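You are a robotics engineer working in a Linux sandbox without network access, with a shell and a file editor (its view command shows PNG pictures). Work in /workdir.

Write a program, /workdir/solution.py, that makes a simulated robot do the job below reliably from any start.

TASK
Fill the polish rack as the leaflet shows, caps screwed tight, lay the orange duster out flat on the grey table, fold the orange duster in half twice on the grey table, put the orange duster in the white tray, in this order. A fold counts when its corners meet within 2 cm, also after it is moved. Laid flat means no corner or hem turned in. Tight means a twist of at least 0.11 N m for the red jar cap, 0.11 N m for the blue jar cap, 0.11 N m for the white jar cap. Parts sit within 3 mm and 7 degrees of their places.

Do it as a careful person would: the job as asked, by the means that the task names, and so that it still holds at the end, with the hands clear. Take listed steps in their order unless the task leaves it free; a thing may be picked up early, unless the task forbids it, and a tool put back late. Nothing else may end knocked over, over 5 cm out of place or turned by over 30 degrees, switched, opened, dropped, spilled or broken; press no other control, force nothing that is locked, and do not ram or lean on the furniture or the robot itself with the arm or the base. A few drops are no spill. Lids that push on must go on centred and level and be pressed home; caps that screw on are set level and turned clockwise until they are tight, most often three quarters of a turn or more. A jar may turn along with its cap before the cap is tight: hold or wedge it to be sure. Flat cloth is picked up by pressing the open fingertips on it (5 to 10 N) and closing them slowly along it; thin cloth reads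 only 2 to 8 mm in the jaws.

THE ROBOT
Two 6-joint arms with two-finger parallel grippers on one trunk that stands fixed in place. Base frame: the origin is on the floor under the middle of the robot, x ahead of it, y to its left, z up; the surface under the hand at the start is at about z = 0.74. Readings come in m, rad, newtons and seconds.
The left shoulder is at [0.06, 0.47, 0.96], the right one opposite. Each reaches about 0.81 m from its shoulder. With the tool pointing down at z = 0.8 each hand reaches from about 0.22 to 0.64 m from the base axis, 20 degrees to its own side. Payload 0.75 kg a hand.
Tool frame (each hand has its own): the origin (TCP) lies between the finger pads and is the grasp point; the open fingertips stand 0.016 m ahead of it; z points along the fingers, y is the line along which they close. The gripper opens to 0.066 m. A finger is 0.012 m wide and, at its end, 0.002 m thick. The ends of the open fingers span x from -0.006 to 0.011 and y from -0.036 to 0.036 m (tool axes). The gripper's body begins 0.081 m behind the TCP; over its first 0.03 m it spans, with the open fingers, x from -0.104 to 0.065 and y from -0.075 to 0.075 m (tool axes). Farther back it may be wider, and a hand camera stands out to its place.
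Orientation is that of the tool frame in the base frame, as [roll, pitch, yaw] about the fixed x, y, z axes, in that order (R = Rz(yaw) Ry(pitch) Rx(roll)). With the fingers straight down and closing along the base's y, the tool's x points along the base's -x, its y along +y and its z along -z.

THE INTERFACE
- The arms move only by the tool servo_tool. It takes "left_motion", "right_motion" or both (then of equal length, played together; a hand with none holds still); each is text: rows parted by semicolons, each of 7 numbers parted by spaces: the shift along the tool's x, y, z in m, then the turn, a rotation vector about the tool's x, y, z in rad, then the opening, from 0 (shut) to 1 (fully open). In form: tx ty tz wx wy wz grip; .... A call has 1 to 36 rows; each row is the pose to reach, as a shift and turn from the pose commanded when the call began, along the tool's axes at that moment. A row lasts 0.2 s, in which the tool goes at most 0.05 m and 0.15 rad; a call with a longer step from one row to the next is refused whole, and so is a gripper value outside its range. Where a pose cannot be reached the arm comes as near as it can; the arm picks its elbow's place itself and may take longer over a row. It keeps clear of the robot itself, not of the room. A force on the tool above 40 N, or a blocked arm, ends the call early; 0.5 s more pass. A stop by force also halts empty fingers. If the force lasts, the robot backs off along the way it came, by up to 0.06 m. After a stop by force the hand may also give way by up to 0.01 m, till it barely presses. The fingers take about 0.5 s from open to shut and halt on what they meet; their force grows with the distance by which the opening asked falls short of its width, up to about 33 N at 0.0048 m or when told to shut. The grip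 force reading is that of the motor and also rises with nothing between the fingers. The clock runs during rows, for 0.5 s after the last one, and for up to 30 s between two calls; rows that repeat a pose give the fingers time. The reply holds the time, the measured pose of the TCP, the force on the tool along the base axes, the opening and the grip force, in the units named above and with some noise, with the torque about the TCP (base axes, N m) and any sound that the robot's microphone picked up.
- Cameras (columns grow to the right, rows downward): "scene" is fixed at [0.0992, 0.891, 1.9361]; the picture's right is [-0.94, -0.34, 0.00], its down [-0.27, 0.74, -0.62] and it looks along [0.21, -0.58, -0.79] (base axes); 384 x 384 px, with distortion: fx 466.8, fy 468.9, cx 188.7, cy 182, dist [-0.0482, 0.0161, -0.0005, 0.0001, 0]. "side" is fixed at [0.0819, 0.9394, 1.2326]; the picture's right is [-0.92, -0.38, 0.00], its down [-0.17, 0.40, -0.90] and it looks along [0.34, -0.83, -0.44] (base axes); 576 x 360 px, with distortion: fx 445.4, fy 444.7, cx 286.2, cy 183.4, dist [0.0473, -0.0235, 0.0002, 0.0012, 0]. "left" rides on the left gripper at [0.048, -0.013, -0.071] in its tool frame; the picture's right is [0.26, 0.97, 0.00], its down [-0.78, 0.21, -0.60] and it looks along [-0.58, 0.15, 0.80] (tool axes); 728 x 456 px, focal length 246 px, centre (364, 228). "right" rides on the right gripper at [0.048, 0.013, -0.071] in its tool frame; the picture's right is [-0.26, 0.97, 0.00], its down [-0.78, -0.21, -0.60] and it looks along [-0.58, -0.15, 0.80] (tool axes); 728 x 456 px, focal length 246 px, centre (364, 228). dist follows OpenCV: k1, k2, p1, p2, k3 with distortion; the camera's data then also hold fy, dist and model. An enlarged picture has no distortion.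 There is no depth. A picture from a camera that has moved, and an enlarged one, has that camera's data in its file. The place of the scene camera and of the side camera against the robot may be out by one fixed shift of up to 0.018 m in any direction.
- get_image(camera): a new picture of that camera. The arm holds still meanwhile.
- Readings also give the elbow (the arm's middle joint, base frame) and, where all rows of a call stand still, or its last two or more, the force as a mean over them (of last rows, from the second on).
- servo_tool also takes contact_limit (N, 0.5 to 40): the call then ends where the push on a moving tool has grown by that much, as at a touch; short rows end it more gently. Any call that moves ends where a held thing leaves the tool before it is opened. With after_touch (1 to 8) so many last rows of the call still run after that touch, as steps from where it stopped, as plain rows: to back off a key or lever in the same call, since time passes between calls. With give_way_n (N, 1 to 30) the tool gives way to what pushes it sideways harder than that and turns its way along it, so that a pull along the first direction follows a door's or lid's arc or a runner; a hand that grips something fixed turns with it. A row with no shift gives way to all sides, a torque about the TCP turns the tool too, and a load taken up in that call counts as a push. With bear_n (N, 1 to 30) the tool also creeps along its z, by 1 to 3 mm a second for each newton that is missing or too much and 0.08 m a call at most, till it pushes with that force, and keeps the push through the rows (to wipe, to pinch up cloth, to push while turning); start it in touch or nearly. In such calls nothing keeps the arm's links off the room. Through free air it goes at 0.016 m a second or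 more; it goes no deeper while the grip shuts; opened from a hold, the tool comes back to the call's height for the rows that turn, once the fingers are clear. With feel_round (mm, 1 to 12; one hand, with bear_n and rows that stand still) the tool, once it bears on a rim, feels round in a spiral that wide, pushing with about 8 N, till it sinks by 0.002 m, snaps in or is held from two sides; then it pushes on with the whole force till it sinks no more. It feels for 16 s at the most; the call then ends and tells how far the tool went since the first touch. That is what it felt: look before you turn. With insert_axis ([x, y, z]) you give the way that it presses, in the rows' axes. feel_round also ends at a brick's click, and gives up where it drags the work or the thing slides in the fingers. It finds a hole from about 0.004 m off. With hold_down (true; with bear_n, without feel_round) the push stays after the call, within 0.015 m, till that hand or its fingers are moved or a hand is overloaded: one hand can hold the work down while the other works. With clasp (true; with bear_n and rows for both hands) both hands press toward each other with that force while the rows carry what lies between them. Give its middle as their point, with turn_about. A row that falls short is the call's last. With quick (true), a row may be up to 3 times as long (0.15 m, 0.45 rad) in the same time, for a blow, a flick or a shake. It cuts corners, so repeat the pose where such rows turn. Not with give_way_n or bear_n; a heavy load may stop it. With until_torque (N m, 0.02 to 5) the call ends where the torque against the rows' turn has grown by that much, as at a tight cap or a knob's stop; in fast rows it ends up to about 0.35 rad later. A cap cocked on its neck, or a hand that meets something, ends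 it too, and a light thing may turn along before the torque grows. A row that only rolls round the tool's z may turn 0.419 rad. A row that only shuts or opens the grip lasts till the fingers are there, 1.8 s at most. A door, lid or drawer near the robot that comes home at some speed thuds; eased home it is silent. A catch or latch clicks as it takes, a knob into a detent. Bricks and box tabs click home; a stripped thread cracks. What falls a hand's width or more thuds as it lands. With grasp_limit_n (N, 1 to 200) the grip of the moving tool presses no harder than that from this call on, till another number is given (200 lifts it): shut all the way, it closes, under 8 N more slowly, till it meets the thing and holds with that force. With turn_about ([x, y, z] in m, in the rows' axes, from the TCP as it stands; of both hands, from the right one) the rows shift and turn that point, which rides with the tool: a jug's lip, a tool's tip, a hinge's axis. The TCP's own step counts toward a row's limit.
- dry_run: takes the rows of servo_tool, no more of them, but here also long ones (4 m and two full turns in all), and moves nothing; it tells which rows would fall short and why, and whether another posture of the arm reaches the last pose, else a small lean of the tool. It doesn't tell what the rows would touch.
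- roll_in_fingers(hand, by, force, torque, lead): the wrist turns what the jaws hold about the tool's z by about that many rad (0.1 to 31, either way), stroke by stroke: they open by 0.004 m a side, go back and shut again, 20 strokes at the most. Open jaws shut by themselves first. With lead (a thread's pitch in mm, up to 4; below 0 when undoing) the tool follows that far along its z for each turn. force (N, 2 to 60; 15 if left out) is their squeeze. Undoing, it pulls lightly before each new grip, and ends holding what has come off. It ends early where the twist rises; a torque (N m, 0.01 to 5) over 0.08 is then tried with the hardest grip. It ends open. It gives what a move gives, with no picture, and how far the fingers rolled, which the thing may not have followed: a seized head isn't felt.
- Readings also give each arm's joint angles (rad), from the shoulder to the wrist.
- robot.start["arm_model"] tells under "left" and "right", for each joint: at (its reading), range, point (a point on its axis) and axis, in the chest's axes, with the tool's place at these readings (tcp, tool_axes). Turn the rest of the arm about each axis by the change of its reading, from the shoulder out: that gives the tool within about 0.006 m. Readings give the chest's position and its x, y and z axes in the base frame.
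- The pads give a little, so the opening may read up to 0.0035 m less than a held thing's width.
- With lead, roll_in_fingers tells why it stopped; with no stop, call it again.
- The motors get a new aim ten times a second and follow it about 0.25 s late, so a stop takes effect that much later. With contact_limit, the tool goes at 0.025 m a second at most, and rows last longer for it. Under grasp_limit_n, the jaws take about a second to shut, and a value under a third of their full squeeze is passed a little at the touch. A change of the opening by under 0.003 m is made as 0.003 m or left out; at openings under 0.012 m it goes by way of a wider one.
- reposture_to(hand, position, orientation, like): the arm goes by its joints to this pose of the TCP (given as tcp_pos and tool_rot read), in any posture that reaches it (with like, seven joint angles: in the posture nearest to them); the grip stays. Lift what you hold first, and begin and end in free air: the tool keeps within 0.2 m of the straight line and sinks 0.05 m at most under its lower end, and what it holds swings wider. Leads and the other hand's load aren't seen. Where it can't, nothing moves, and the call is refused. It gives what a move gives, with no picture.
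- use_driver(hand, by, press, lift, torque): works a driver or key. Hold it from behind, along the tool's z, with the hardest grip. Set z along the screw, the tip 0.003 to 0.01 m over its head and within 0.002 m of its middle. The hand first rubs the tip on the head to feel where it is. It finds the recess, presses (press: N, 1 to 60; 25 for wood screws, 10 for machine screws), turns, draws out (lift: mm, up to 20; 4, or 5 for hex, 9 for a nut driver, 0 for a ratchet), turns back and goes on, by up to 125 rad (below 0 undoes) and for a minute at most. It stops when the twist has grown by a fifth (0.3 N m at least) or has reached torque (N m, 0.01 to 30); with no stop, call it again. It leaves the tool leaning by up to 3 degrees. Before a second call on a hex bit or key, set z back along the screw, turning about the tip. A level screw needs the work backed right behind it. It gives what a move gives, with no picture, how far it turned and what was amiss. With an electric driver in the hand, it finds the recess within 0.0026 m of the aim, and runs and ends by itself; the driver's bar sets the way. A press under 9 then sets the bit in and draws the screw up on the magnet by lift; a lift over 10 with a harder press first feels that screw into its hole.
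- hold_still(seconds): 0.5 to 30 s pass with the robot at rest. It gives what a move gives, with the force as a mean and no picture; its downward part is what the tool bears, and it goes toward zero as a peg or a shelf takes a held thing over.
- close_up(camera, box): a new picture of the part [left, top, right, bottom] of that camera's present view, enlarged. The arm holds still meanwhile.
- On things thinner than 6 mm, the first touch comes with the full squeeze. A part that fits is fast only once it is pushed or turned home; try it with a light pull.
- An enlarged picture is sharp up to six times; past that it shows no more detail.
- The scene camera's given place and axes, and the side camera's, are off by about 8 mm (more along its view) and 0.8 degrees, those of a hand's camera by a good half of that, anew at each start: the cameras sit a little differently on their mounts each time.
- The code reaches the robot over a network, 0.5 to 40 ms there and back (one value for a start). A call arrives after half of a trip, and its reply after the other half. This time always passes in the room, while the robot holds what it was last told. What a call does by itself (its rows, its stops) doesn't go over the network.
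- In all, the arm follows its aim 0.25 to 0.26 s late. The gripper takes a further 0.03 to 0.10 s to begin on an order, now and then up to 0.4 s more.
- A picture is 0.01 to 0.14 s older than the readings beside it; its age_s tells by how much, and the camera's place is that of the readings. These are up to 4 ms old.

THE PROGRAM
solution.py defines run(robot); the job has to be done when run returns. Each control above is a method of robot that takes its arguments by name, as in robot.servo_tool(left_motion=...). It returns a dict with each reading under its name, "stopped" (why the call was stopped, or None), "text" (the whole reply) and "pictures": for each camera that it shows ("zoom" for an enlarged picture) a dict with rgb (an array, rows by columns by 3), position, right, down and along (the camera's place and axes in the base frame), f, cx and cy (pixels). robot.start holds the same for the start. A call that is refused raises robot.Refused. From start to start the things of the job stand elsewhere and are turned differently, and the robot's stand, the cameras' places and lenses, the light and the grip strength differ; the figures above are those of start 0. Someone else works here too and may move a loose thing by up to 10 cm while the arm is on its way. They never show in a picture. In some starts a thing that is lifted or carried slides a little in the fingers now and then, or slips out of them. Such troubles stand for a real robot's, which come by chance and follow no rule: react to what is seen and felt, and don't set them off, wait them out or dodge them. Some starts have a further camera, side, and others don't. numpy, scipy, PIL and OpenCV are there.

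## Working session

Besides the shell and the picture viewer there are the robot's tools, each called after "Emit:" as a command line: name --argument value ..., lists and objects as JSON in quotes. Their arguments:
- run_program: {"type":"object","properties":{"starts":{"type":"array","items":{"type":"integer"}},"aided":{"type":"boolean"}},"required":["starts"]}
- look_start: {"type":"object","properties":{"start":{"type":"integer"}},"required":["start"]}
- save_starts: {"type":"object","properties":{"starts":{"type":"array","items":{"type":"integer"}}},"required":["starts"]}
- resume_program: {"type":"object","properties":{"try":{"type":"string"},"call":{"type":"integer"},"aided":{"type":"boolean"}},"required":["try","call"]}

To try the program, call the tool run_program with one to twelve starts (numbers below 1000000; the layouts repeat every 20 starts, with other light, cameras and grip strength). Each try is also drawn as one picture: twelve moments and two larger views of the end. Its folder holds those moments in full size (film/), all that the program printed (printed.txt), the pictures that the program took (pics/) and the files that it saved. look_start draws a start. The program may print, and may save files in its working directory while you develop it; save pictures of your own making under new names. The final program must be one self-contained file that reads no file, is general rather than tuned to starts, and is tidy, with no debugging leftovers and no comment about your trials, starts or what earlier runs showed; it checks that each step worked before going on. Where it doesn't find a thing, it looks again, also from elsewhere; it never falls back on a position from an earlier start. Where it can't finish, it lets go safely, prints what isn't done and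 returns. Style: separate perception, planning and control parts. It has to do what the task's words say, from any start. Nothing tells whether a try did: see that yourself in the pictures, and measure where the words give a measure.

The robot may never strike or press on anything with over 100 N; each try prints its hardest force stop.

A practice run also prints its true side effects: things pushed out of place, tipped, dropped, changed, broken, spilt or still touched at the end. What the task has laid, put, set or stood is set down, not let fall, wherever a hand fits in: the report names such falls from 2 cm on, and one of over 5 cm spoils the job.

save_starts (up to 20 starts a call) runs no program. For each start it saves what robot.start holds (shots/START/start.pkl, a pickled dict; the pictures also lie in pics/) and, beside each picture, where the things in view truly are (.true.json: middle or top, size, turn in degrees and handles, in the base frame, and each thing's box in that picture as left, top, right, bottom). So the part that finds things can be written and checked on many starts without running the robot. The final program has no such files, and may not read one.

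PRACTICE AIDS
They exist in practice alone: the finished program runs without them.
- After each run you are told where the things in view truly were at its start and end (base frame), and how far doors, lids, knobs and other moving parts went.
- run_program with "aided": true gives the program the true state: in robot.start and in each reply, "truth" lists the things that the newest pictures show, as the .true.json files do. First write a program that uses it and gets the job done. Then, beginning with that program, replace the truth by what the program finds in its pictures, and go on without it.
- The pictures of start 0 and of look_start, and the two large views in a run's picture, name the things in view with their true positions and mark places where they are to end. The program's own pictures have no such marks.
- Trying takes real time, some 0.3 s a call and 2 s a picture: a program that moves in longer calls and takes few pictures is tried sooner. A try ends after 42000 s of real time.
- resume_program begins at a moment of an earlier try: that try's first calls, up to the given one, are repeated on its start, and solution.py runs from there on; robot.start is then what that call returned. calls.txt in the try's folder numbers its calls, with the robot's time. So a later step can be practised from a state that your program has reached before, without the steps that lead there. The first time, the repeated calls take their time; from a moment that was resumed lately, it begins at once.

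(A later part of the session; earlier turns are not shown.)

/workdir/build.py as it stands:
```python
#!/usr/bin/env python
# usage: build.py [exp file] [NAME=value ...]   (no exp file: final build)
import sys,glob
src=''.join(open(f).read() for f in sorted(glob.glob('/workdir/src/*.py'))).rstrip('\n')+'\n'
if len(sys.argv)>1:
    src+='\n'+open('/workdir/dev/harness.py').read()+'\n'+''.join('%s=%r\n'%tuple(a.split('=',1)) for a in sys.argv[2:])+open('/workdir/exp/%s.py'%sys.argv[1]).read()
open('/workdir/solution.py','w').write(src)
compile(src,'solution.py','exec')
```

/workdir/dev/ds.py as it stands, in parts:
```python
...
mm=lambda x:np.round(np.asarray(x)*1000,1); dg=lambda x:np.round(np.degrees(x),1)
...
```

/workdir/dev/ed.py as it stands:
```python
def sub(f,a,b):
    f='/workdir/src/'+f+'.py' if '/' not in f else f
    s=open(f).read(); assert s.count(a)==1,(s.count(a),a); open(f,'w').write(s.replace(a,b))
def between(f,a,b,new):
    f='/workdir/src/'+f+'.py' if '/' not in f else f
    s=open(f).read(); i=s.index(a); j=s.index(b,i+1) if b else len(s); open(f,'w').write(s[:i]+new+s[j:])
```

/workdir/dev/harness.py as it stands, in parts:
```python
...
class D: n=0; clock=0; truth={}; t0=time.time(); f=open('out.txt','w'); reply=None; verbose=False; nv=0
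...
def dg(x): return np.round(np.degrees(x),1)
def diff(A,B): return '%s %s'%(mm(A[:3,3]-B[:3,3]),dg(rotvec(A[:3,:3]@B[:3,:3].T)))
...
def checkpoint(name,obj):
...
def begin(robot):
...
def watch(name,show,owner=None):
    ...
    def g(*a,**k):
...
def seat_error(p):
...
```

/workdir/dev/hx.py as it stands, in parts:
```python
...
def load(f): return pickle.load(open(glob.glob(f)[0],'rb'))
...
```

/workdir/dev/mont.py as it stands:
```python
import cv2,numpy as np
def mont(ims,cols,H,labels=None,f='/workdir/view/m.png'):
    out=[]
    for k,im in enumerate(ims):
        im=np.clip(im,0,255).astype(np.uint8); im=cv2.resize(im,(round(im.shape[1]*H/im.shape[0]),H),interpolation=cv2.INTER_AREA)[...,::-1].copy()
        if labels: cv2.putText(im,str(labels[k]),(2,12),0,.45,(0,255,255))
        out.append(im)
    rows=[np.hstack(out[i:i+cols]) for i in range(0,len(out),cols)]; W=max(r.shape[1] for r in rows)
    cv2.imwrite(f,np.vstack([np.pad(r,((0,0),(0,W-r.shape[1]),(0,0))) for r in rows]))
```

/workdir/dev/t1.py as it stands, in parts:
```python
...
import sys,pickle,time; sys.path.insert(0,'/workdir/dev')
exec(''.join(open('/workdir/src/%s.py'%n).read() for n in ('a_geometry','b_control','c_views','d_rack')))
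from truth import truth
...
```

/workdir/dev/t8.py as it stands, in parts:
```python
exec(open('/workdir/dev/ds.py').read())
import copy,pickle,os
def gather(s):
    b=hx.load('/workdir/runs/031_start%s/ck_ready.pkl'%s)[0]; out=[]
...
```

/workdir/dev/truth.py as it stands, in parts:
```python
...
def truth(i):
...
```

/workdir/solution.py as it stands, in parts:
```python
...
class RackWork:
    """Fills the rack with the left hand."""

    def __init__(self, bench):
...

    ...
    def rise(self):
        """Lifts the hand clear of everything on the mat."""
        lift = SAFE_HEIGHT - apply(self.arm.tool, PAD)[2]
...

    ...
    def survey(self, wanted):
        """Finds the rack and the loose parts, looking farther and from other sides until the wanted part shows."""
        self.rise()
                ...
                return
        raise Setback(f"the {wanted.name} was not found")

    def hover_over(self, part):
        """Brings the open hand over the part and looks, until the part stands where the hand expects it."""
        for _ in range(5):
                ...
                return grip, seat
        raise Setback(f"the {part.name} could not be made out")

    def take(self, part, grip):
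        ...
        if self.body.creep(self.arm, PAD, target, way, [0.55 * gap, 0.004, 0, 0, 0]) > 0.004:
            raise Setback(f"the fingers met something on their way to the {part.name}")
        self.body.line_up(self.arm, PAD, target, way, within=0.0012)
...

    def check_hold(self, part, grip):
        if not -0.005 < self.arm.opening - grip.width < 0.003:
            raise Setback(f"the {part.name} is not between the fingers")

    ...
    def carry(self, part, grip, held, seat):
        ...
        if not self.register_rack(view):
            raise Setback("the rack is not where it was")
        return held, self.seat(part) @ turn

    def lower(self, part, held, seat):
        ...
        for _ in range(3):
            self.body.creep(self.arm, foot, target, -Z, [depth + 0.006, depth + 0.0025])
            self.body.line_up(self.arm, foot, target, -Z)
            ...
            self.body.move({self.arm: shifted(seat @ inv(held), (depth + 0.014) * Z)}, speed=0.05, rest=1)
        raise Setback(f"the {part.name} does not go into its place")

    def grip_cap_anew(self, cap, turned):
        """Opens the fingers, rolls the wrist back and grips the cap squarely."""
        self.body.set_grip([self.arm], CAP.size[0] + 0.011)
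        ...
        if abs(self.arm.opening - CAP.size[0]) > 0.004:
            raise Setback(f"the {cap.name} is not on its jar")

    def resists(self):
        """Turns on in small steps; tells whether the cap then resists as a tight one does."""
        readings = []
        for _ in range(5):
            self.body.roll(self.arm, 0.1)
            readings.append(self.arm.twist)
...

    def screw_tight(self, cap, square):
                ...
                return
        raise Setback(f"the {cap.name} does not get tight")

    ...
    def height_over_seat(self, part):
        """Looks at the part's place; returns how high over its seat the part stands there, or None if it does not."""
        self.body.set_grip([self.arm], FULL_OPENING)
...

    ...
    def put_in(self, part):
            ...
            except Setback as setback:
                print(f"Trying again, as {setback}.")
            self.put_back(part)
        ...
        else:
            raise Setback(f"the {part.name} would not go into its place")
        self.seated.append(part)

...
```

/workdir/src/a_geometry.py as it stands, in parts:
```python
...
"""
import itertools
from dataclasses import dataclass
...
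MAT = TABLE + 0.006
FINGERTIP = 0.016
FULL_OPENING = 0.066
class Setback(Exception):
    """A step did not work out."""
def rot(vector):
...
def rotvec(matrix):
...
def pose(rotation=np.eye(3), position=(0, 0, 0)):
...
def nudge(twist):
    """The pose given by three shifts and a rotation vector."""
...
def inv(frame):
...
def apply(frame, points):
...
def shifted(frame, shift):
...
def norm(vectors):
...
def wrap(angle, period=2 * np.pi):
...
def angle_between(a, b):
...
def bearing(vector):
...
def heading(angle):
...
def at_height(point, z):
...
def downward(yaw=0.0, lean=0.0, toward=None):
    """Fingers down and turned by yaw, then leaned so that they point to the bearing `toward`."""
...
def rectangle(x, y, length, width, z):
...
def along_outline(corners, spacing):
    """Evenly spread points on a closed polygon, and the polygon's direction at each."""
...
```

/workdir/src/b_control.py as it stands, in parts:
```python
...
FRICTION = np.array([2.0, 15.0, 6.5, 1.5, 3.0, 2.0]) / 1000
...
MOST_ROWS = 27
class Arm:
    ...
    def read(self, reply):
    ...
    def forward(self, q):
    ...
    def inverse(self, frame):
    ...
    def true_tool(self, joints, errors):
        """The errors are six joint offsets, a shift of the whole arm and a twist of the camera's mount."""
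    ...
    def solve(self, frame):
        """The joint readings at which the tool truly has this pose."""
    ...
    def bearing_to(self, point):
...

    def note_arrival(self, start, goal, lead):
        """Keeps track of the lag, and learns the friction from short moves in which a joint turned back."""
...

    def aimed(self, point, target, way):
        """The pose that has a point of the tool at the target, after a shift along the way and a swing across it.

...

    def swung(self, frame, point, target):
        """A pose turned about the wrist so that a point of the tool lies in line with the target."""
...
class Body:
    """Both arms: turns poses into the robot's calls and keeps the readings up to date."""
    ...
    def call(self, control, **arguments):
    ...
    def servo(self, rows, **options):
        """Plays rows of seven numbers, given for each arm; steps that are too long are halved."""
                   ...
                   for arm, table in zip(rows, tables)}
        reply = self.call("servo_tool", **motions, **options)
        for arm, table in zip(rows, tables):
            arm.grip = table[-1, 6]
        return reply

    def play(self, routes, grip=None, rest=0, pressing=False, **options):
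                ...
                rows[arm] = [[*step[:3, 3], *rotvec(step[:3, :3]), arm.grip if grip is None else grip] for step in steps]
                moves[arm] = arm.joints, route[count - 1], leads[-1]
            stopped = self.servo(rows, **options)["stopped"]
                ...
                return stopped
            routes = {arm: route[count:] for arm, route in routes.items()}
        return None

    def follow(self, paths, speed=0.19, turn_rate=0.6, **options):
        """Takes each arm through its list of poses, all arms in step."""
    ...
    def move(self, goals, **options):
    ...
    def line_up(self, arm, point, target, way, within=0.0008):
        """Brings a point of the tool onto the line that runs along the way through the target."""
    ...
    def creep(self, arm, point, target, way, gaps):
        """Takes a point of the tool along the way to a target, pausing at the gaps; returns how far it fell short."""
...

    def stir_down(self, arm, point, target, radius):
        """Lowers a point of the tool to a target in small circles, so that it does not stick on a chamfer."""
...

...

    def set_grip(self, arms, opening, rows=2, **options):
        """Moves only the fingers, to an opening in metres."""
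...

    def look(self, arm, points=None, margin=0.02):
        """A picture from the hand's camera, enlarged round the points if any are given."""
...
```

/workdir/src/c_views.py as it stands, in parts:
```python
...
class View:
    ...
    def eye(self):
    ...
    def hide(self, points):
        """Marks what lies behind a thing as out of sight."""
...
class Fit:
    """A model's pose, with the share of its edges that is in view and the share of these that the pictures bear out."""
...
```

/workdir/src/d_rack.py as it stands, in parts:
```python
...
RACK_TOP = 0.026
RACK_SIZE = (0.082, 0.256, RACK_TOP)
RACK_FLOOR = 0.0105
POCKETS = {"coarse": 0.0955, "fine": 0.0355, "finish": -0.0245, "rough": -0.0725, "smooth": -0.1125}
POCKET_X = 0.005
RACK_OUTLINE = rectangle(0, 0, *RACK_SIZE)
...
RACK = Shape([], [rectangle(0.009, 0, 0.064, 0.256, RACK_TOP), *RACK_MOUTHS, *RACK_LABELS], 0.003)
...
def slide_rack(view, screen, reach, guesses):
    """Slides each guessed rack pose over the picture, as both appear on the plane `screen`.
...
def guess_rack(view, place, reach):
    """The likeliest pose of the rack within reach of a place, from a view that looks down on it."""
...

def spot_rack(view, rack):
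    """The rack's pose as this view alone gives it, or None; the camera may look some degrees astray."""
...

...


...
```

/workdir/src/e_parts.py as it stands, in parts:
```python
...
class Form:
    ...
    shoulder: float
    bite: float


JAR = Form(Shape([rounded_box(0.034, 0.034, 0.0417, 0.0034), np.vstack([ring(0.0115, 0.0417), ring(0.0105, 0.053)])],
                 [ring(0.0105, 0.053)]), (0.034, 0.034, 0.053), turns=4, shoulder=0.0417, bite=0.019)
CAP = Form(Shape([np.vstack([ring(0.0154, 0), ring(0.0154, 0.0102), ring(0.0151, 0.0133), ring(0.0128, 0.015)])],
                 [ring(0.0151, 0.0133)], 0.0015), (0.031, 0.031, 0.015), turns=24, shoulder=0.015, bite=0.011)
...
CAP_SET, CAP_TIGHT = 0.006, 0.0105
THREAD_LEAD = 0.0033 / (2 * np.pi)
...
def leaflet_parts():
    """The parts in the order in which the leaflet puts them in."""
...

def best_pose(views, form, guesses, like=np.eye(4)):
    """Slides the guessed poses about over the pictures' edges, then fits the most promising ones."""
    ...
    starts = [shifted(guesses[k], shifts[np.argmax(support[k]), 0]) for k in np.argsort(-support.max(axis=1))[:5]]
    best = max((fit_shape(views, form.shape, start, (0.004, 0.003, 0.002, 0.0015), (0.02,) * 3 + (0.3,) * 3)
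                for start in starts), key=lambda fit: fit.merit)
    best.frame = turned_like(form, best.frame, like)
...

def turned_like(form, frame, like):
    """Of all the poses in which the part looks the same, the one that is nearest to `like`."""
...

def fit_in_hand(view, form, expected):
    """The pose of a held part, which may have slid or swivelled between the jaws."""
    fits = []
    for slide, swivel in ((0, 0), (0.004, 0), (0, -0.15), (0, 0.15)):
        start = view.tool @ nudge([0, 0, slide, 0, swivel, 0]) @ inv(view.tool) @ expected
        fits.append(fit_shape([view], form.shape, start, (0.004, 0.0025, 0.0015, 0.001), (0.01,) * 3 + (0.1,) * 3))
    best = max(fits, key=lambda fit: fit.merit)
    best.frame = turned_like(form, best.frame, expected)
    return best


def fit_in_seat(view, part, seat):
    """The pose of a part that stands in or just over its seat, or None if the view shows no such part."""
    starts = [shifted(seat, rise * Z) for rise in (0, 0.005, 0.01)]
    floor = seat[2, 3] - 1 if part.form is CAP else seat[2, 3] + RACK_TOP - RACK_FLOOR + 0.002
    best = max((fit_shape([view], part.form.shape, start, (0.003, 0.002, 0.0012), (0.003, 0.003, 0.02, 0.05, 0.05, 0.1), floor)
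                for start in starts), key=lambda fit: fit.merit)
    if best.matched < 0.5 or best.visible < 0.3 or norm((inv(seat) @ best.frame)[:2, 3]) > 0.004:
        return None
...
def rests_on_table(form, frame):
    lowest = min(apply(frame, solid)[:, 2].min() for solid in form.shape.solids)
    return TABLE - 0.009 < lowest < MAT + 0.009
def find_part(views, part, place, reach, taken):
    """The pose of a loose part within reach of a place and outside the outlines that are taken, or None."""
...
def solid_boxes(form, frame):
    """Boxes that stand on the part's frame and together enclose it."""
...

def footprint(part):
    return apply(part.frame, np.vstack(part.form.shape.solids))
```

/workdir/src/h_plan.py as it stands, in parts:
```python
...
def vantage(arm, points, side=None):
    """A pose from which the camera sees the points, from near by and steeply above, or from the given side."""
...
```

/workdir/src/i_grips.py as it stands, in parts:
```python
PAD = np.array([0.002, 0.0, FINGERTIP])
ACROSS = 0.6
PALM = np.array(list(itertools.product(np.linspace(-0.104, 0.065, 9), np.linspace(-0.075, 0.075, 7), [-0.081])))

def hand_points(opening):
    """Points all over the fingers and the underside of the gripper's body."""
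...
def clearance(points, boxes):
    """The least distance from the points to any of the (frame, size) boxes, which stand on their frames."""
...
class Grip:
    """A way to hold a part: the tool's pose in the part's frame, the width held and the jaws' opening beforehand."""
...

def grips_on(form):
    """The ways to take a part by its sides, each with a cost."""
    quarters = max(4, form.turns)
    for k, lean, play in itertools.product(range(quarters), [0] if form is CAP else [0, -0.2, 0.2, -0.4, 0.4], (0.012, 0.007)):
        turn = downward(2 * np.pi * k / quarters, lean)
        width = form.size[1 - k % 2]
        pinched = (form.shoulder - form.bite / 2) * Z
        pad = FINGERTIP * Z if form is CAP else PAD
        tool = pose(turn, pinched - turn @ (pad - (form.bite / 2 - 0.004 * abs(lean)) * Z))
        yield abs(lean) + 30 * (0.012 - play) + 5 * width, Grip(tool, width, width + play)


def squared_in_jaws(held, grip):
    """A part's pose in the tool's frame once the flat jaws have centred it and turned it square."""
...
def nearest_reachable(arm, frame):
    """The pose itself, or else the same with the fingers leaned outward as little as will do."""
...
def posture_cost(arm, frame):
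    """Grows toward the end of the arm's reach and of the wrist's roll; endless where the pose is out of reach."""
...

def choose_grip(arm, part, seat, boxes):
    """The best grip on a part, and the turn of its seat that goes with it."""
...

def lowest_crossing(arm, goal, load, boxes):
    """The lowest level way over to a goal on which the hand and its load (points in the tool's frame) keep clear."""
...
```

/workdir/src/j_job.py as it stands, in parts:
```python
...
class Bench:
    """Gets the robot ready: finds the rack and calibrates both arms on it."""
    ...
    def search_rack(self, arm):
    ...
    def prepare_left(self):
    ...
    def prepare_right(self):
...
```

View /workdir/view/m.png

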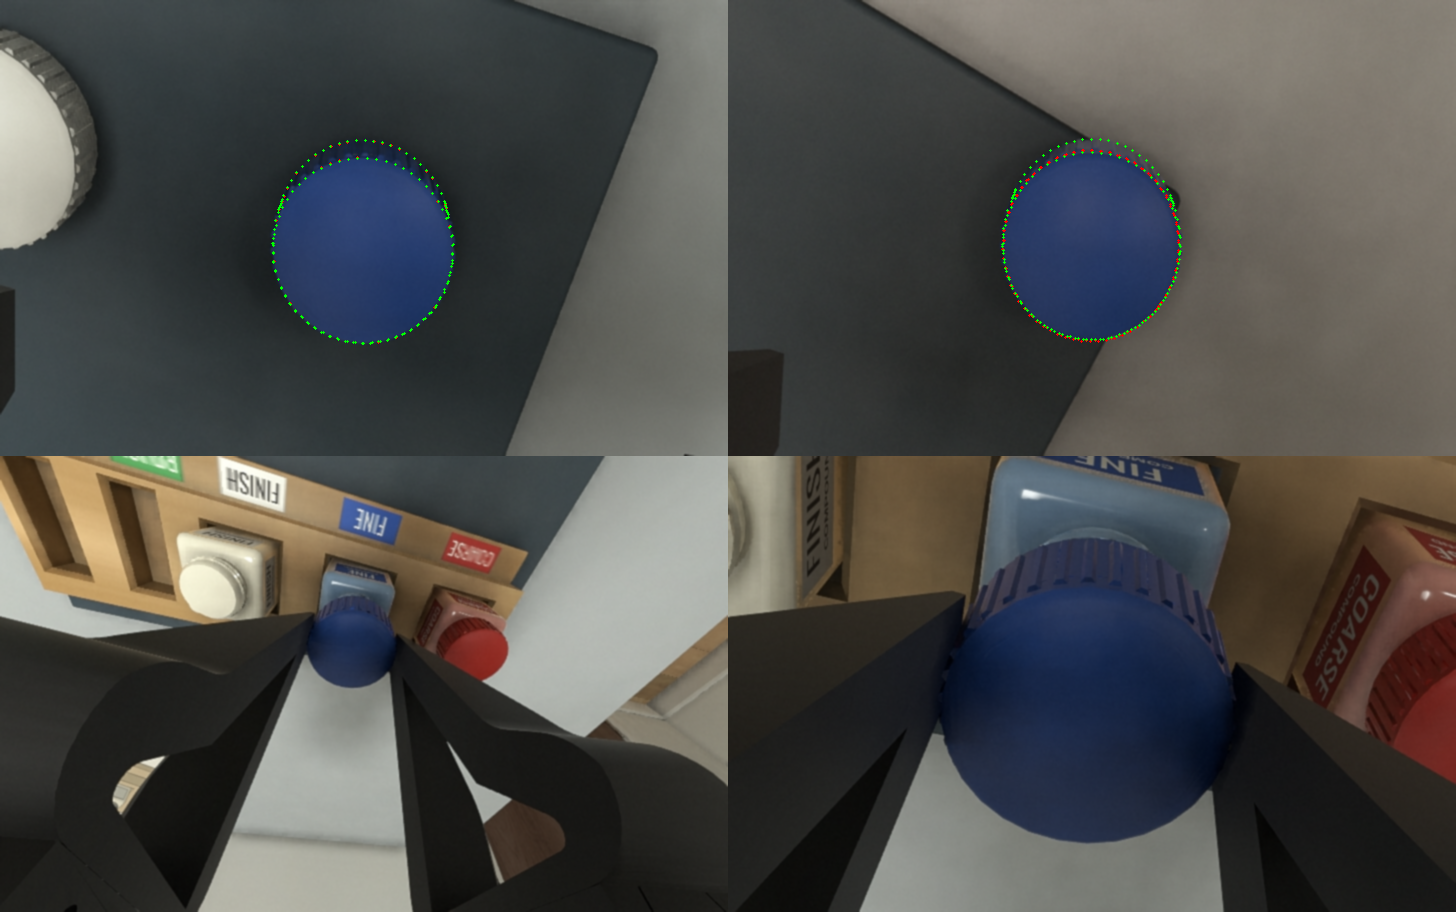

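```bash
cd /workdir && python - <<'E'
exec(open('dev/ed.py').read())
# ---- control
between('b_control','    def note_arrival(','    def aimed(','''    def note_arrival(self, start, former_lag, goal, lead):
        """Corrects the lag after a free move, and learns the friction from short moves in which a joint turned back."""
        short = np.abs(goal - start).max() < 0.12
        if short:
            turned_back = former_lag * lead < -0.3 * self.friction ** 2
            self.reversals = self.reversals + turned_back
            gain = turned_back * np.maximum(0.15, 1 / (1.5 + self.reversals))
            overshoot = (self.joints - goal) * np.sign(lead)
            self.friction = np.clip(self.friction - gain * overshoot, 0.001, 2 * FRICTION + 0.003)
        expected = np.clip(np.where(np.abs(self.joints - start) > 0.003, np.sign(lead), self.lag), -self.friction, self.friction)
        self.lag = expected + 0.25 * short * (self.lag - expected)

''')
sub('b_control','''        reply = self.call("servo_tool", **motions, **options)
        for arm, table in zip(rows, tables):
            arm.grip = table[-1, 6]
''','''        aims = [arm.inverse(arm.forward(arm.joints + arm.lag) @ nudge(table[-1])) for arm, table in zip(rows, tables)]
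        reply = self.call("servo_tool", **motions, **options)
        for arm, table, aim in zip(rows, tables, aims):
            arm.grip, arm.lag = table[-1, 6], np.zeros(6) if reply["stopped"] else wrap(aim - arm.joints)
''')
between('b_control','                moves[arm] = arm.joints','            routes = {arm: route[count:]','''                moves[arm] = arm.joints, arm.lag, route[count - 1], leads[-1]
            stopped = self.servo(rows, **options)["stopped"]
            if stopped:
                return stopped
            for arm in [] if pressing else routes:
                arm.note_arrival(*moves[arm])
''')
between('b_control','    def stir_down(','    def set_grip(','''    def stir_down(self, arm, point, target):
        """Lowers a point of the tool to a target in small circles, so that it does not stick on a chamfer."""
        start, goal = arm.joints, arm.solve(arm.aimed(point, target, -Z))
        route = []
        for k, share in enumerate(np.linspace(0, 1, MOST_ROWS - 1)[1:]):
            frame = arm.true_tool(start + share * (goal - start), arm.errors)
            offset = 0.0018 * heading(0.4 * np.pi * k) * (share < 1)
            route.append(arm.solve(arm.swung(frame, point, apply(frame, point) + offset)))
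        self.play({arm: np.array(route)}, rest=1, pressing=True)
        return (apply(arm.tool, point) - target)[2]

    def warm_up(self, arm):
        """Moves to and fro a little, from which the arm learns its joints' friction."""
        for shift in [[0.006, 0.008, 0.012], [-0.006, -0.008, -0.012]] * 3:
            self.move({arm: shifted(arm.tool, shift)}, speed=0.03, rest=1)

    def feel_in(self, arm):
        """Presses straight down and feels round until the held thing sinks into the hole under it."""
        axis = [float(value) for value in -arm.reported[2, :3]]
        self.servo({arm: [[0, 0, 0, 0, 0, 0, arm.grip]] * 3}, bear_n=6, feel_round=3, insert_axis=axis)
        arm.lag = np.zeros(6)

    def roll(self, arm, angle, lead=0.0, pace=0.14, **options):
        """Rolls the tool clockwise, advancing by `lead` for each radian; returns whether the robot stopped it."""
        angles = np.linspace(0, angle, int(abs(angle) / pace) + 2)[1:]
        return bool(self.servo({arm: [[0, 0, lead * turn, 0, 0, turn, arm.grip] for turn in angles]}, **options)["stopped"])

''')
# ---- perception
between('e_parts','def fit_in_hand(','def fit_in_seat(','''def fit_in_hand(view, form, expected):
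    """The pose of a held part, which may have slid or swivelled between the jaws."""
    jaw_axis = np.abs(view.tool[:3, 1] @ expected[:3, :3])
    slack = (0.01,) * 3 + ((0.1,) * 3 if form is CAP else tuple(0.004 + 0.2 * jaw_axis ** 2))
    pads, best = view.tool @ pose(position=0.01 * Z), Fit(expected)
    for swivel, slide in itertools.product((0, -0.17, 0.17, -0.38, 0.38, -0.65, 0.65), (0, 0.005, -0.005)):
        start = pads @ nudge([0, 0, slide, 0, swivel, 0]) @ inv(pads) @ expected
        best = max(best, fit_shape([view], form.shape, start, (0.004, 0.0025, 0.0015, 0.001), slack), key=lambda fit: fit.merit)
        if best.matched > 0.85:
            break
    best.frame = turned_like(form, best.frame, expected)
    return best


''')
sub('e_parts','best.matched < 0.5 or best.visible < 0.3','best.matched < 0.62 or best.visible < 0.3')
sub('e_parts','''def best_pose(views, form, guesses, like=np.eye(4)):''','''def best_pose(views, form, guesses, like=np.eye(4), tilt=0.3):''')
sub('e_parts','''(0.02,) * 3 + (0.3,) * 3)
                for start in starts)''','''(0.02, 0.02, 0.02, tilt, tilt, 0.3))
                for start in starts)''')
sub('d_rack','''def spot_rack(view, rack):''','''def refit_rack(view, rack, contents):
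    """The rack's pose in a view, sought near its last pose and then farther off; None if the view does not show it.

    `contents` are clouds of points, in the rack's frame, round the things that hide parts of it.
    """
    def fitted(guess):
        masked = copy.copy(view)
        masked.clear = view.clear.copy()
        for points in contents:
            masked.hide(apply(guess, points))
        return fit_shape([masked], RACK, guess, (0.005, 0.003, 0.002, 0.0012), (0.02, 0.02, 0.02, 0.01, 0.01, 0.1))

    fits = [fitted(rack)]
    if fits[0].matched < 0.62:
        turned = [rack @ pose(rot(yaw * Z)) for yaw in np.radians(np.arange(-12, 13, 3))]
        fits += [fitted(shifted(*match)) for match in slide_rack(view, rack @ pose(position=RACK_TOP * Z), 0.02, turned)[:2]]
    fits = [fit for fit in fits if fit.visible > 0.12]
    if all(fit.matched < 0.5 for fit in fits):
        fits = [fit for fit in [fitted(guess_rack(view, rack[:3, 3], 0.14))] if fit.visible > 0.45]
    best = max(fits, key=lambda fit: fit.matched, default=Fit(rack))
    return best.frame if best.matched >= 0.5 else None


def spot_rack(view, rack):''')
sub('a_geometry','import itertools','import copy\nimport itertools')
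# ---- grips
sub('i_grips','ACROSS = 0.6\n','')
between('i_grips','def grips_on(','def squared_in_jaws(','''def grips_on(form):
    """The ways to take a part by its sides, each with a cost."""
    quarters = max(4, form.turns)
    for k, lean, play in itertools.product(range(quarters), (0, -0.2, 0.2, -0.4, 0.4), (0.012, 0.007)):
        turn = downward(2 * np.pi * k / quarters, lean)
        width = form.size[1 - k % 2]
        pinched = (form.shoulder - form.bite / 2) * Z
        pad = FINGERTIP * Z if form is CAP else PAD
        tool = pose(turn, pinched - turn @ (pad - (form.bite / 2 - 0.004 * abs(lean)) * Z))
        yield abs(lean) + 30 * (0.012 - play), Grip(tool, width, width + play)


''')
between('i_grips','def choose_grip(','def lowest_crossing(','''def crowding(tool, opening, boxes):
    """Grows as the hand comes near any of the boxes; endless where it would touch."""
    gap = clearance(apply(tool, hand_points(opening)), boxes)
    return np.inf if gap < 0.0015 else 80 * max(0, 0.007 - gap)


def choose_turn(arm, form, seat, grip, roll, boxes):
    """The cost and pose of the best among the turns in which a held part fits its seat.

    Jaws that close across the rack are preferred, since a part that catches on a rim then cannot swivel in them.
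    """
    options = []
    for k in range(form.turns):
        turned = seat @ pose(rot(2 * np.pi * k / form.turns * Z))
        tool = turned @ grip.tool
        along = 0.0 if form is CAP else abs(tool[:3, 1] @ seat[:3, 1])
        options.append((posture_cost(arm, tool) + 0.1 * abs(arm.solve(tool)[5] - roll) + 0.7 * along, turned))
    options.sort(key=lambda option: option[0])
    return min(((cost + 0.5 * crowding(turned @ grip.tool, grip.width + 0.006, boxes), turned) for cost, turned in options[:4]),
               key=lambda option: option[0])


def choose_grip(arm, part, seat, boxes):
    """The best grip for taking a part and setting it into its seat."""
    best = (np.inf, None)
    for cost, grip in sorted(grips_on(part.form), key=lambda option: option[0]):
        taking = part.frame @ grip.tool
        cost += posture_cost(arm, taking) + 6 * abs(taking[2, 1]) * (part.form is CAP)
        if cost < best[0]:
            cost += crowding(taking, grip.opening, boxes)
        if cost < best[0]:
            cost += choose_turn(arm, part.form, seat, grip, arm.solve(taking)[5], boxes)[0]
            best = min(best, (cost, grip), key=lambda option: option[0])
    if best[1] is None:
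        raise Setback(f"there is no way to take the {part.name}")
    return best[1]


''')
E
cat > src/k_rack_job.py <<'E'
SAFE_HEIGHT = MAT + 0.085
FULL_FORCE = 200
# With this grip the pads slip on a cap once it is well past tight.
CAP_FORCE = 17
POCKET_DEPTH = RACK_TOP - RACK_FLOOR
STROKE_START, STROKE_END = 2.6, -2.1


class RackWork:
    """Fills the rack with the left hand."""

    def __init__(self, bench):
        self.bench, self.body, self.arm = bench, bench.body, bench.body.left
        self.parts = leaflet_parts()
        self.seated = []
        self.ground = bench.rack @ pose(position=[-0.11, 0.03, 0.02])
        self.grip = self.taken_from = None

    def seat(self, part, depth=CAP_SET):
        rise = JAR.size[2] - depth if part.form is CAP else 0
        return self.bench.rack @ pose(position=[POCKET_X, POCKETS[part.pocket], RACK_FLOOR + rise])

    def obstacles(self, but):
        boxes = [(self.bench.rack, RACK_SIZE)]
        for part in self.parts:
            if part is not but and part.frame is not None:
                boxes += solid_boxes(part.form, self.seat(part, CAP_TIGHT) if part in self.seated else part.frame)
        return boxes

    def rise(self):
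        """Lifts the hand clear of everything on the mat."""
        lift = SAFE_HEIGHT - apply(self.arm.tool, PAD)[2]
        if lift > 0.004:
            self.body.move({self.arm: nearest_reachable(self.arm, shifted(self.arm.tool, lift * Z))}, speed=0.12)

    def register_rack(self, view):
        """Takes the rack's pose from a view; tells whether the view showed it."""
        contents = [apply(inv(self.bench.rack) @ self.seat(part, CAP_TIGHT), part.form.points) for part in self.seated]
        rack = refit_rack(view, self.bench.rack, contents)
        if rack is not None:
            self.bench.rack = rack
            for points in contents:
                view.hide(apply(rack, points))
        return rack is not None

    def survey(self, wanted):
        """Finds the rack and the loose parts, looking farther and from other sides until the wanted part shows."""
        self.rise()
        for widen, sides in ((0, (0.0, 2.2, -2.2)), (0.08, (3.1, 1.5, -1.5)), (0.16, (0.7, -0.7, 2.6))):
            ground = apply(self.ground, along_outline(rectangle(0, 0, 0.28 + widen, 0.36 + widen, 0), 0.06)[0])
            views = []
            for side in sides:
                self.body.move({self.arm: vantage(self.arm, ground, heading(side))}, grip=1, rest=2)
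                views.append(self.body.look(self.arm, ground, 0.03))
            if not any([self.register_rack(view) for view in views[::-1]]):
                self.bench.search_rack(self.arm)
            taken = [apply(self.bench.rack, RACK_OUTLINE)]
            for part in self.parts:
                if part not in self.seated:
                    part.frame = find_part(views, part, ground.mean(axis=0), 0.28, taken)
                    taken += [] if part.frame is None else [apply(part.frame, part.form.points)]
            if wanted.frame is not None:
                return
        raise Setback(f"the {wanted.name} was not found")

    def hover_over(self, part):
        """Brings the open hand over the part and looks, until the part stands where the hand expects it."""
        for _ in range(5):
            grip = choose_grip(self.arm, part, self.seat(part), self.obstacles(part))
            taking = part.frame @ grip.tool
            hover = shifted(taking, -taking[:3, 2] * (SAFE_HEIGHT - apply(taking, PAD)[2]))
            self.rise()
            self.body.move({self.arm: nearest_reachable(self.arm, hover)}, grip=1, rest=2)
            view = self.body.look(self.arm, apply(part.frame, part.form.points), 0.02)
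            fit = best_pose([view], part.form, [part.frame], part.frame, tilt=0.01 if part.form is CAP else 0.1)
            if fit.matched < 0.6 or fit.visible < 0.4:
                self.survey(part)
                continue
            moved, part.frame = norm(fit.frame[:3, 3] - part.frame[:3, 3]), fit.frame
            if moved < 0.01:
                return grip
        raise Setback(f"the {part.name} could not be made out")

    def take(self, part, grip):
        """Grips the part and lifts it a little."""
        taking = part.frame @ grip.tool
        gap = max(part.form.size[2] - part.form.shoulder - 0.008, 0) + part.form.bite + 0.005
        target, way = apply(taking, PAD), taking[:3, 2]
        self.body.move({self.arm: shifted(taking, -(gap + 0.006) * way)}, speed=0.1, grip=grip.opening / FULL_OPENING)
        self.body.creep(self.arm, PAD, target, way, [gap])
        self.body.line_up(self.arm, PAD, target, way, within=0.0012)
        if self.body.creep(self.arm, PAD, target, way, [0.55 * gap, 0.004, 0, 0]) > 0.004:
            raise Setback(f"the fingers met something on their way to the {part.name}")
        self.body.line_up(self.arm, PAD, target, way, within=0.0012)
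        self.body.set_grip([self.arm], 0, grasp_limit_n=CAP_FORCE if part.form is CAP else FULL_FORCE)
        self.grip = Grip(inv(squared_in_jaws(inv(self.arm.tool) @ part.frame, grip)), grip.width, grip.opening)
        self.check_hold(part)
        self.taken_from = self.arm.tool
        self.body.move({self.arm: shifted(self.arm.tool, 0.014 * Z)}, speed=0.06, rest=1)
        self.see_in_hand(part)

    def check_hold(self, part):
        if not -0.005 < self.arm.opening - self.grip.width < 0.004:
            raise Setback(f"the {part.name} is not between the fingers")

    def see_in_hand(self, part):
        """Measures how the part sits in the fingers."""
        self.check_hold(part)
        expected = self.arm.tool @ inv(self.grip.tool)
        view = self.body.look(self.arm, apply(expected, part.form.points), 0.008)
        fit = fit_in_hand(view, part.form, expected)
        if fit.matched < 0.6:
            raise Setback(f"the {part.name} sits askew in the fingers")
        self.grip.tool = inv(fit.frame) @ view.tool

    def cross_to(self, part, goal):
        """Carries the part over to a pose of the tool, as low as is safe."""
        outline = [along_outline(rectangle(0, 0, *part.form.size[:2], z), 0.008)[0] for z in (0, 0.015)]
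        way = lowest_crossing(self.arm, goal, apply(inv(self.grip.tool), np.vstack(outline)), self.obstacles(part))
        if self.body.move({self.arm: way[0]}, speed=0.1) or self.body.follow({self.arm: way[1:]}, speed=0.1):
            raise Setback(f"the way with the {part.name} was cut short")

    def carry(self, part, depth):
        """Holds the part over its seat and looks at both, until neither has shifted; returns the seat's pose."""
        for _ in range(4):
            cost, seat = choose_turn(self.arm, part.form, self.seat(part), self.grip, self.arm.joints[5], self.obstacles(part))
            if cost == np.inf:
                raise Setback(f"the {part.name} cannot be set into its place as it is held")
            turn, goal = inv(self.seat(part)) @ seat, shifted(seat @ self.grip.tool, (depth + 0.014) * Z)
            self.cross_to(part, goal)
            self.body.move({self.arm: shifted(goal, -0.004 * Z)}, speed=0.08, rest=2)
            self.see_in_hand(part)
            view = self.body.look(self.arm)
            view.hide(apply(view.tool @ inv(self.grip.tool), part.form.points))
            if not self.register_rack(view):
                raise Setback("the rack is not where it was")
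            seat = self.seat(part) @ turn
            miss = inv(seat) @ self.arm.tool @ inv(self.grip.tool)
            if norm(miss[:2, 3]) < 0.008 and np.all(np.abs(rotvec(miss[:3, :3])) < [0.05, 0.05, 1 if part.form is CAP else 0.03]):
                return seat
        raise Setback(f"the {part.name} cannot be brought over its place")

    def lower(self, part, seat, depth):
        """Lowers the held part in, feeling for the way where it catches; tells whether it is then seen to sit."""
        foot, target = inv(self.grip.tool)[:3, 3], seat[:3, 3]
        if part.form is not CAP:
            self.body.roll(self.arm, -bearing((inv(self.grip.tool) @ inv(self.arm.tool) @ seat)[:3, 0]) * 0, pace=0.1) if False else None
        self.body.creep(self.arm, foot, target, -Z, [depth + 0.006, depth + 0.003, depth + 0.003])
        self.body.line_up(self.arm, foot, target - 0.0005 * X, -Z)
        if self.body.stir_down(self.arm, foot, target + max(depth - 0.007, 0) * Z - 0.0005 * X) > 0.003:
            self.body.feel_in(self.arm)
        if self.body.creep(self.arm, foot, target, -Z, [0.003, -0.001]) > 0.55 * depth:
            return False
        return fit_in_seat(self.body.look(self.arm, apply(seat, part.form.points), 0.012), part, seat) is not None

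    def set_in(self, part):
        depth = CAP_SET if part.form is CAP else POCKET_DEPTH
        for _ in range(4):
            seat = self.carry(part, depth)
            if self.lower(part, seat, depth):
                self.taken_from = None
                return
            self.body.move({self.arm: shifted(seat @ self.grip.tool, (depth + 0.014) * Z)}, speed=0.05, rest=1)
            self.see_in_hand(part)
        raise Setback(f"the {part.name} does not go into its place")

    def grip_cap_anew(self, cap, turned):
        """Opens the fingers, rolls the wrist back and grips the cap squarely."""
        self.body.set_grip([self.arm], CAP.size[0] + 0.011)
        target = apply(self.seat(cap), (CAP.size[2] - CAP.bite + 0.001 - min(turned * THREAD_LEAD, CAP_TIGHT - CAP_SET)) * Z)
        tool = pose(downward(self.arm.bearing_to(target) + STROKE_START), target + FINGERTIP * Z)
        for _ in range(4):
            if norm(self.arm.tool[:3, 3] - tool[:3, 3]) > 0.003 or angle_between(self.arm.tool[:3, 2], -Z) > 0.035:
                self.body.move({self.arm: shifted(tool, 0.005 * Z)}, turn_rate=0.72)
                self.body.creep(self.arm, FINGERTIP * Z, target, -Z, [0, 0])
            while self.arm.joints[5] < STROKE_START - 0.3:
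                self.body.roll(self.arm, max(self.arm.joints[5] - STROKE_START, -1.7))
            self.body.line_up(self.arm, FINGERTIP * Z, target, -Z)
            if norm(apply(self.arm.tool, FINGERTIP * Z) - target) < 0.003:
                break
        self.body.set_grip([self.arm], 0, grasp_limit_n=CAP_FORCE + max(0.0, turned - 12))
        if abs(self.arm.opening - CAP.size[0]) > 0.004:
            raise Setback(f"the {cap.name} is not on its jar")

    def tighten(self):
        """Turns on in small steps; tells whether the cap then resists as a tight one does.

        The wrist's readings include its friction, so the marks lie well above the twist that is asked for.
        """
        readings = []
        for _ in range(8):
            self.body.roll(self.arm, 0.1)
            readings.append(self.arm.twist)
            if len(readings) > 1 and (readings[-1] > 0.29 or sum(readings[-3:]) > 0.65):
                return True
        return np.mean(readings[-4:]) > 0.17

    def screw_tight(self, cap, held_true):
        """Turns the cap stroke by stroke until it is tight."""
        turned = 0.0
        while turned < 20:
            if not held_true or self.arm.joints[5] < STROKE_END + 0.3:
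                self.grip_cap_anew(cap, turned)
            held_true, start = True, self.arm.joints[5]
            stopped = self.body.roll(self.arm, min(start - STROKE_END, 1.7), THREAD_LEAD, 0.14 if turned < 7 else 0.08, until_torque=0.12)
            if abs(self.arm.opening - CAP.size[0]) > 0.004:
                raise Setback(f"the fingers slipped off the {cap.name}")
            if (stopped or self.arm.twist > 0.14) and self.tighten():
                return
            turned += start - self.arm.joints[5]
        raise Setback(f"the {cap.name} does not get tight")

    def let_go(self, part):
        """Opens the fingers and lifts the hand away; a part that is not in its place is first put back."""
        if self.taken_from is not None and self.arm.opening > 0.012:
            self.cross_to(part, shifted(self.taken_from, 0.018 * Z))
            points = apply(inv(self.grip.tool), part.form.points)
            lowest = points[np.argmin(points @ self.taken_from[2, :3])]
            ground = at_height(apply(self.taken_from, lowest), apply(part.frame, part.form.points)[:, 2].min())
            self.body.creep(self.arm, lowest, ground, -Z, [0.006, 0.001])
        self.taken_from = None
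        self.body.set_grip([self.arm], self.arm.opening + 0.008)
        if apply(self.arm.tool, PAD)[2] < SAFE_HEIGHT - 0.02:
            self.body.move({self.arm: shifted(self.arm.tool, -0.028 * self.arm.tool[:3, 2])}, speed=0.08)
        self.rise()

    def height_over_seat(self, part):
        """Looks at the part's place; returns how high over its seat the part stands there, or None if it does not."""
        self.body.set_grip([self.arm], FULL_OPENING)
        for side in (None, 3.1, 0.0):
            if side is not None:
                self.body.move({self.arm: vantage(self.arm, apply(self.bench.rack, RACK_OUTLINE), heading(side))}, rest=2)
            if self.register_rack(self.body.look(self.arm)):
                seat = self.seat(part, CAP_TIGHT)
                frame = fit_in_seat(self.body.look(self.arm, apply(seat, part.form.points), 0.015), part, seat)
                if frame is not None:
                    part.frame = frame
                    return (inv(seat) @ frame)[2, 3]
        part.frame = None
        return None

    def put_in(self, part):
        on_jar = False
        for _ in range(6):
            tight = part.form is not CAP
            try:
                if not on_jar:
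                    if part.frame is None:
                        self.survey(part)
                    self.take(part, self.hover_over(part))
                    self.set_in(part)
                if part.form is CAP:
                    held = inv(self.grip.tool)
                    self.screw_tight(part, not on_jar and angle_between(held[:3, 2], -Z) < 0.06 and norm(held[:2, 3]) < 0.002)
                    tight = True
            except Setback as setback:
                print(f"Trying again, as {setback}.")
            self.let_go(part)
            height = self.height_over_seat(part)
            if tight and height is not None and height < 0.002:
                self.seated.append(part)
                return
            on_jar = part.form is CAP and height is not None
        raise Setback(f"the {part.name} would not go into its place")

    def fill(self):
        self.body.move({self.arm: nearest_reachable(self.arm, pose(downward(), apply(self.bench.rack, [-0.02, 0, 0.12])))})
        self.body.warm_up(self.arm)
        for part in self.parts:
            self.put_in(part)
E
python - <<'E'
exec(open('/workdir/dev/ed.py').read())
between('k_rack_job','        if part.form is not CAP:\n            self.body.roll(self.arm, -bearing','        self.body.creep(self.arm, foot, target, -Z, [depth + 0.006','''        twist = rotvec(seat[:3, :3] @ self.grip.tool[:3, :3] @ self.arm.tool[:3, :3].T)[2]
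        if part.form is not CAP and abs(twist) > 0.008:
            self.body.roll(self.arm, -twist)
''')
sub('e_parts','''    bite: float
''','''    bite: float

    @property
    def points(self):
        return np.vstack(self.shape.solids)
''')
between('e_parts','\n\ndef footprint(',None,'\n\n')
sub('e_parts','min(apply(frame, solid)[:, 2].min() for solid in form.shape.solids)','apply(frame, form.points)[:, 2].min()')
E
cat > exp/rk.py <<'E'
def fl(F): return '%s y%.0f t%.1f'%(mm(F[:3,3]),dg(bearing(F[:3,0])),dg(angle_between(F[:3,2],Z)))
watch('choose_grip',lambda r,a,p,*k:(p.name,fl(p.frame),'w',r.width,r.opening,dg(rotvec(r.tool[:3,:3]@np.diag([-1,1,-1]))),'roll',float(dg(a.solve(p.frame@r.tool)[5]))))
watch('fit_in_hand',lambda r,v,f,e:(round(r.visible,2),round(r.matched,2),diff(inv(v.tool)@r.frame,inv(v.tool)@e)))
watch('creep',lambda r,b,a,p,t,w,g:(mm(g[-1]),mm(apply(a.tool,p)-t),a.force),Body)
watch('line_up',lambda r,b,a,p,t,w,**k:(mm(apply(a.tool,p)-t),float(dg(angle_between(a.tool[:3,2],w))),mm(a.friction)),Body)
watch('stir_down',lambda r,b,a,p,t:(mm(apply(a.tool,p)-t),a.force,'jaws',a.tool[:3,1]),Body)
_fs=fit_shape
def fit_shape(v,s,f,spans,*a):
    r=_fs(v,s,f,spans,*a); D.fs=getattr(D,'fs',[])[-4:]+[(round(float(r.visible),2),round(float(r.matched),2))]
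    return r
_rr=refit_rack
def refit_rack(v,o,c):
    D.fs=[]; r=_rr(v,o,c); say('rack',D.fs,r is not None and diff(r,o)); return r
def cap_truth(p):
    t=D.truth[p.name.replace('cap','jar cap')]; j=D.truth[p.pocket+' compound jar']; r=D.truth['beech polish rack']
    return mm(np.subtract(t['centre'],j['centre'])),'yaw',t['yaw'],'tilt',t['tilt'],'jar',j['centre'],j['yaw'],j['tilt'],'rack',r['centre'][:2],r['yaw']
watch('feel_in',lambda r,b,a:(a.force,D.reply.get('the left tool went since the first touch')),Body)
_roll=Body.roll
def roll(b,a,x,*k,**o):
    r=_roll(b,a,x,*k,**o); D.tw=getattr(D,'tw',[])+[(round(float(x),2),a.twist)+(('STOP',) if r else ())]; return r
Body.roll=roll
def twl(*a): t,D.tw=getattr(D,'tw',[]),[]; return [x for x in t if x[0]>0]
watch('screw_tight',twl,RackWork)
watch('height_over_seat',lambda r,w,p:(p.name,r and float(mm(r))),RackWork)
watch('fit_in_seat',lambda r,v,p,s:(D.fs[-3:],r is not None and diff(r,s)))
watch('best_pose',lambda r,v,f,g,*a,**k:(round(r.visible,2),round(r.matched,2),diff(r.frame,g[0])) if len(v)==1 else '')
_say=say
def say(*a):
    if a[-1]!='' if isinstance(a[-1],str) else True: _say(*a)
watch('survey',lambda r,w,p:[(q.name,q.frame is not None and fl(q.frame)) for q in w.parts if q not in w.seated],RackWork)
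watch('put_in',lambda r,w,p:('SEAT',p.name,(cap_truth(p) if p.form is CAP else seat_error(p)) if D.truth else None),RackWork)
_print=print
def print(*a,**k): _print(*a,**k) if k else say('PRINT',*a)
def start_no():
    import re; return int(re.search(r'start(\d+)',os.getcwd()).group(1))
E
cat > exp/r1.py <<'E'
exec(open('/workdir/exp/rk.py').read())
def main(robot):
    begin(robot); b=Bench(Body(robot)); b.prepare_left(); checkpoint('left',b); w=RackWork(b); w.fill(); checkpoint('rack',w)
    b.prepare_right(); checkpoint('ready',b)
E
cat > dev/t10.py <<'E'
exec(open('/workdir/dev/ds.py').read())
b=hx.load('/workdir/runs/041_start311/ck_left.pkl')[0]; w=RackWork(b); w.seated=w.parts[:4]
v=hx.load('/workdir/runs/041_start311/v/0214.pkl'); r0=b.rack
for sh in ([-3,0,5.5],[0,0,0],[8,-8,3],[30,40,0]):
    b.rack=shifted(r0,np.array(sh)/1000); t=time.time(); print(w.register_rack(copy.deepcopy(v)),mm(b.rack[:3,3]-r0[:3,3]),time.time()-t)
p=w.parts[4]; p.frame=pose(rot(-.3*Y),[.373,.422,.745]); t=time.time(); g=choose_grip(b.body.left,p,w.seat(p),w.obstacles(p)); print(p.frame@g.tool,time.time()-t)
E
python dev/t10.py; ./build.py r1
```

```text
True [0.8 0.3 0.3] 0.5792136192321777
True [0.8 0.2 0.2] 0.10119509696960449
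True [0.8 0.3 0.3] 0.36795973777770996
True [0.8 0.2 0.2] 1.359248399734497
[[-1.    0.    0.1   0.37]
 [ 0.    1.   -0.    0.42]
 [-0.1  -0.   -1.    0.77]
 [ 0.    0.    0.    1.  ]] 0.0652625560760498
```

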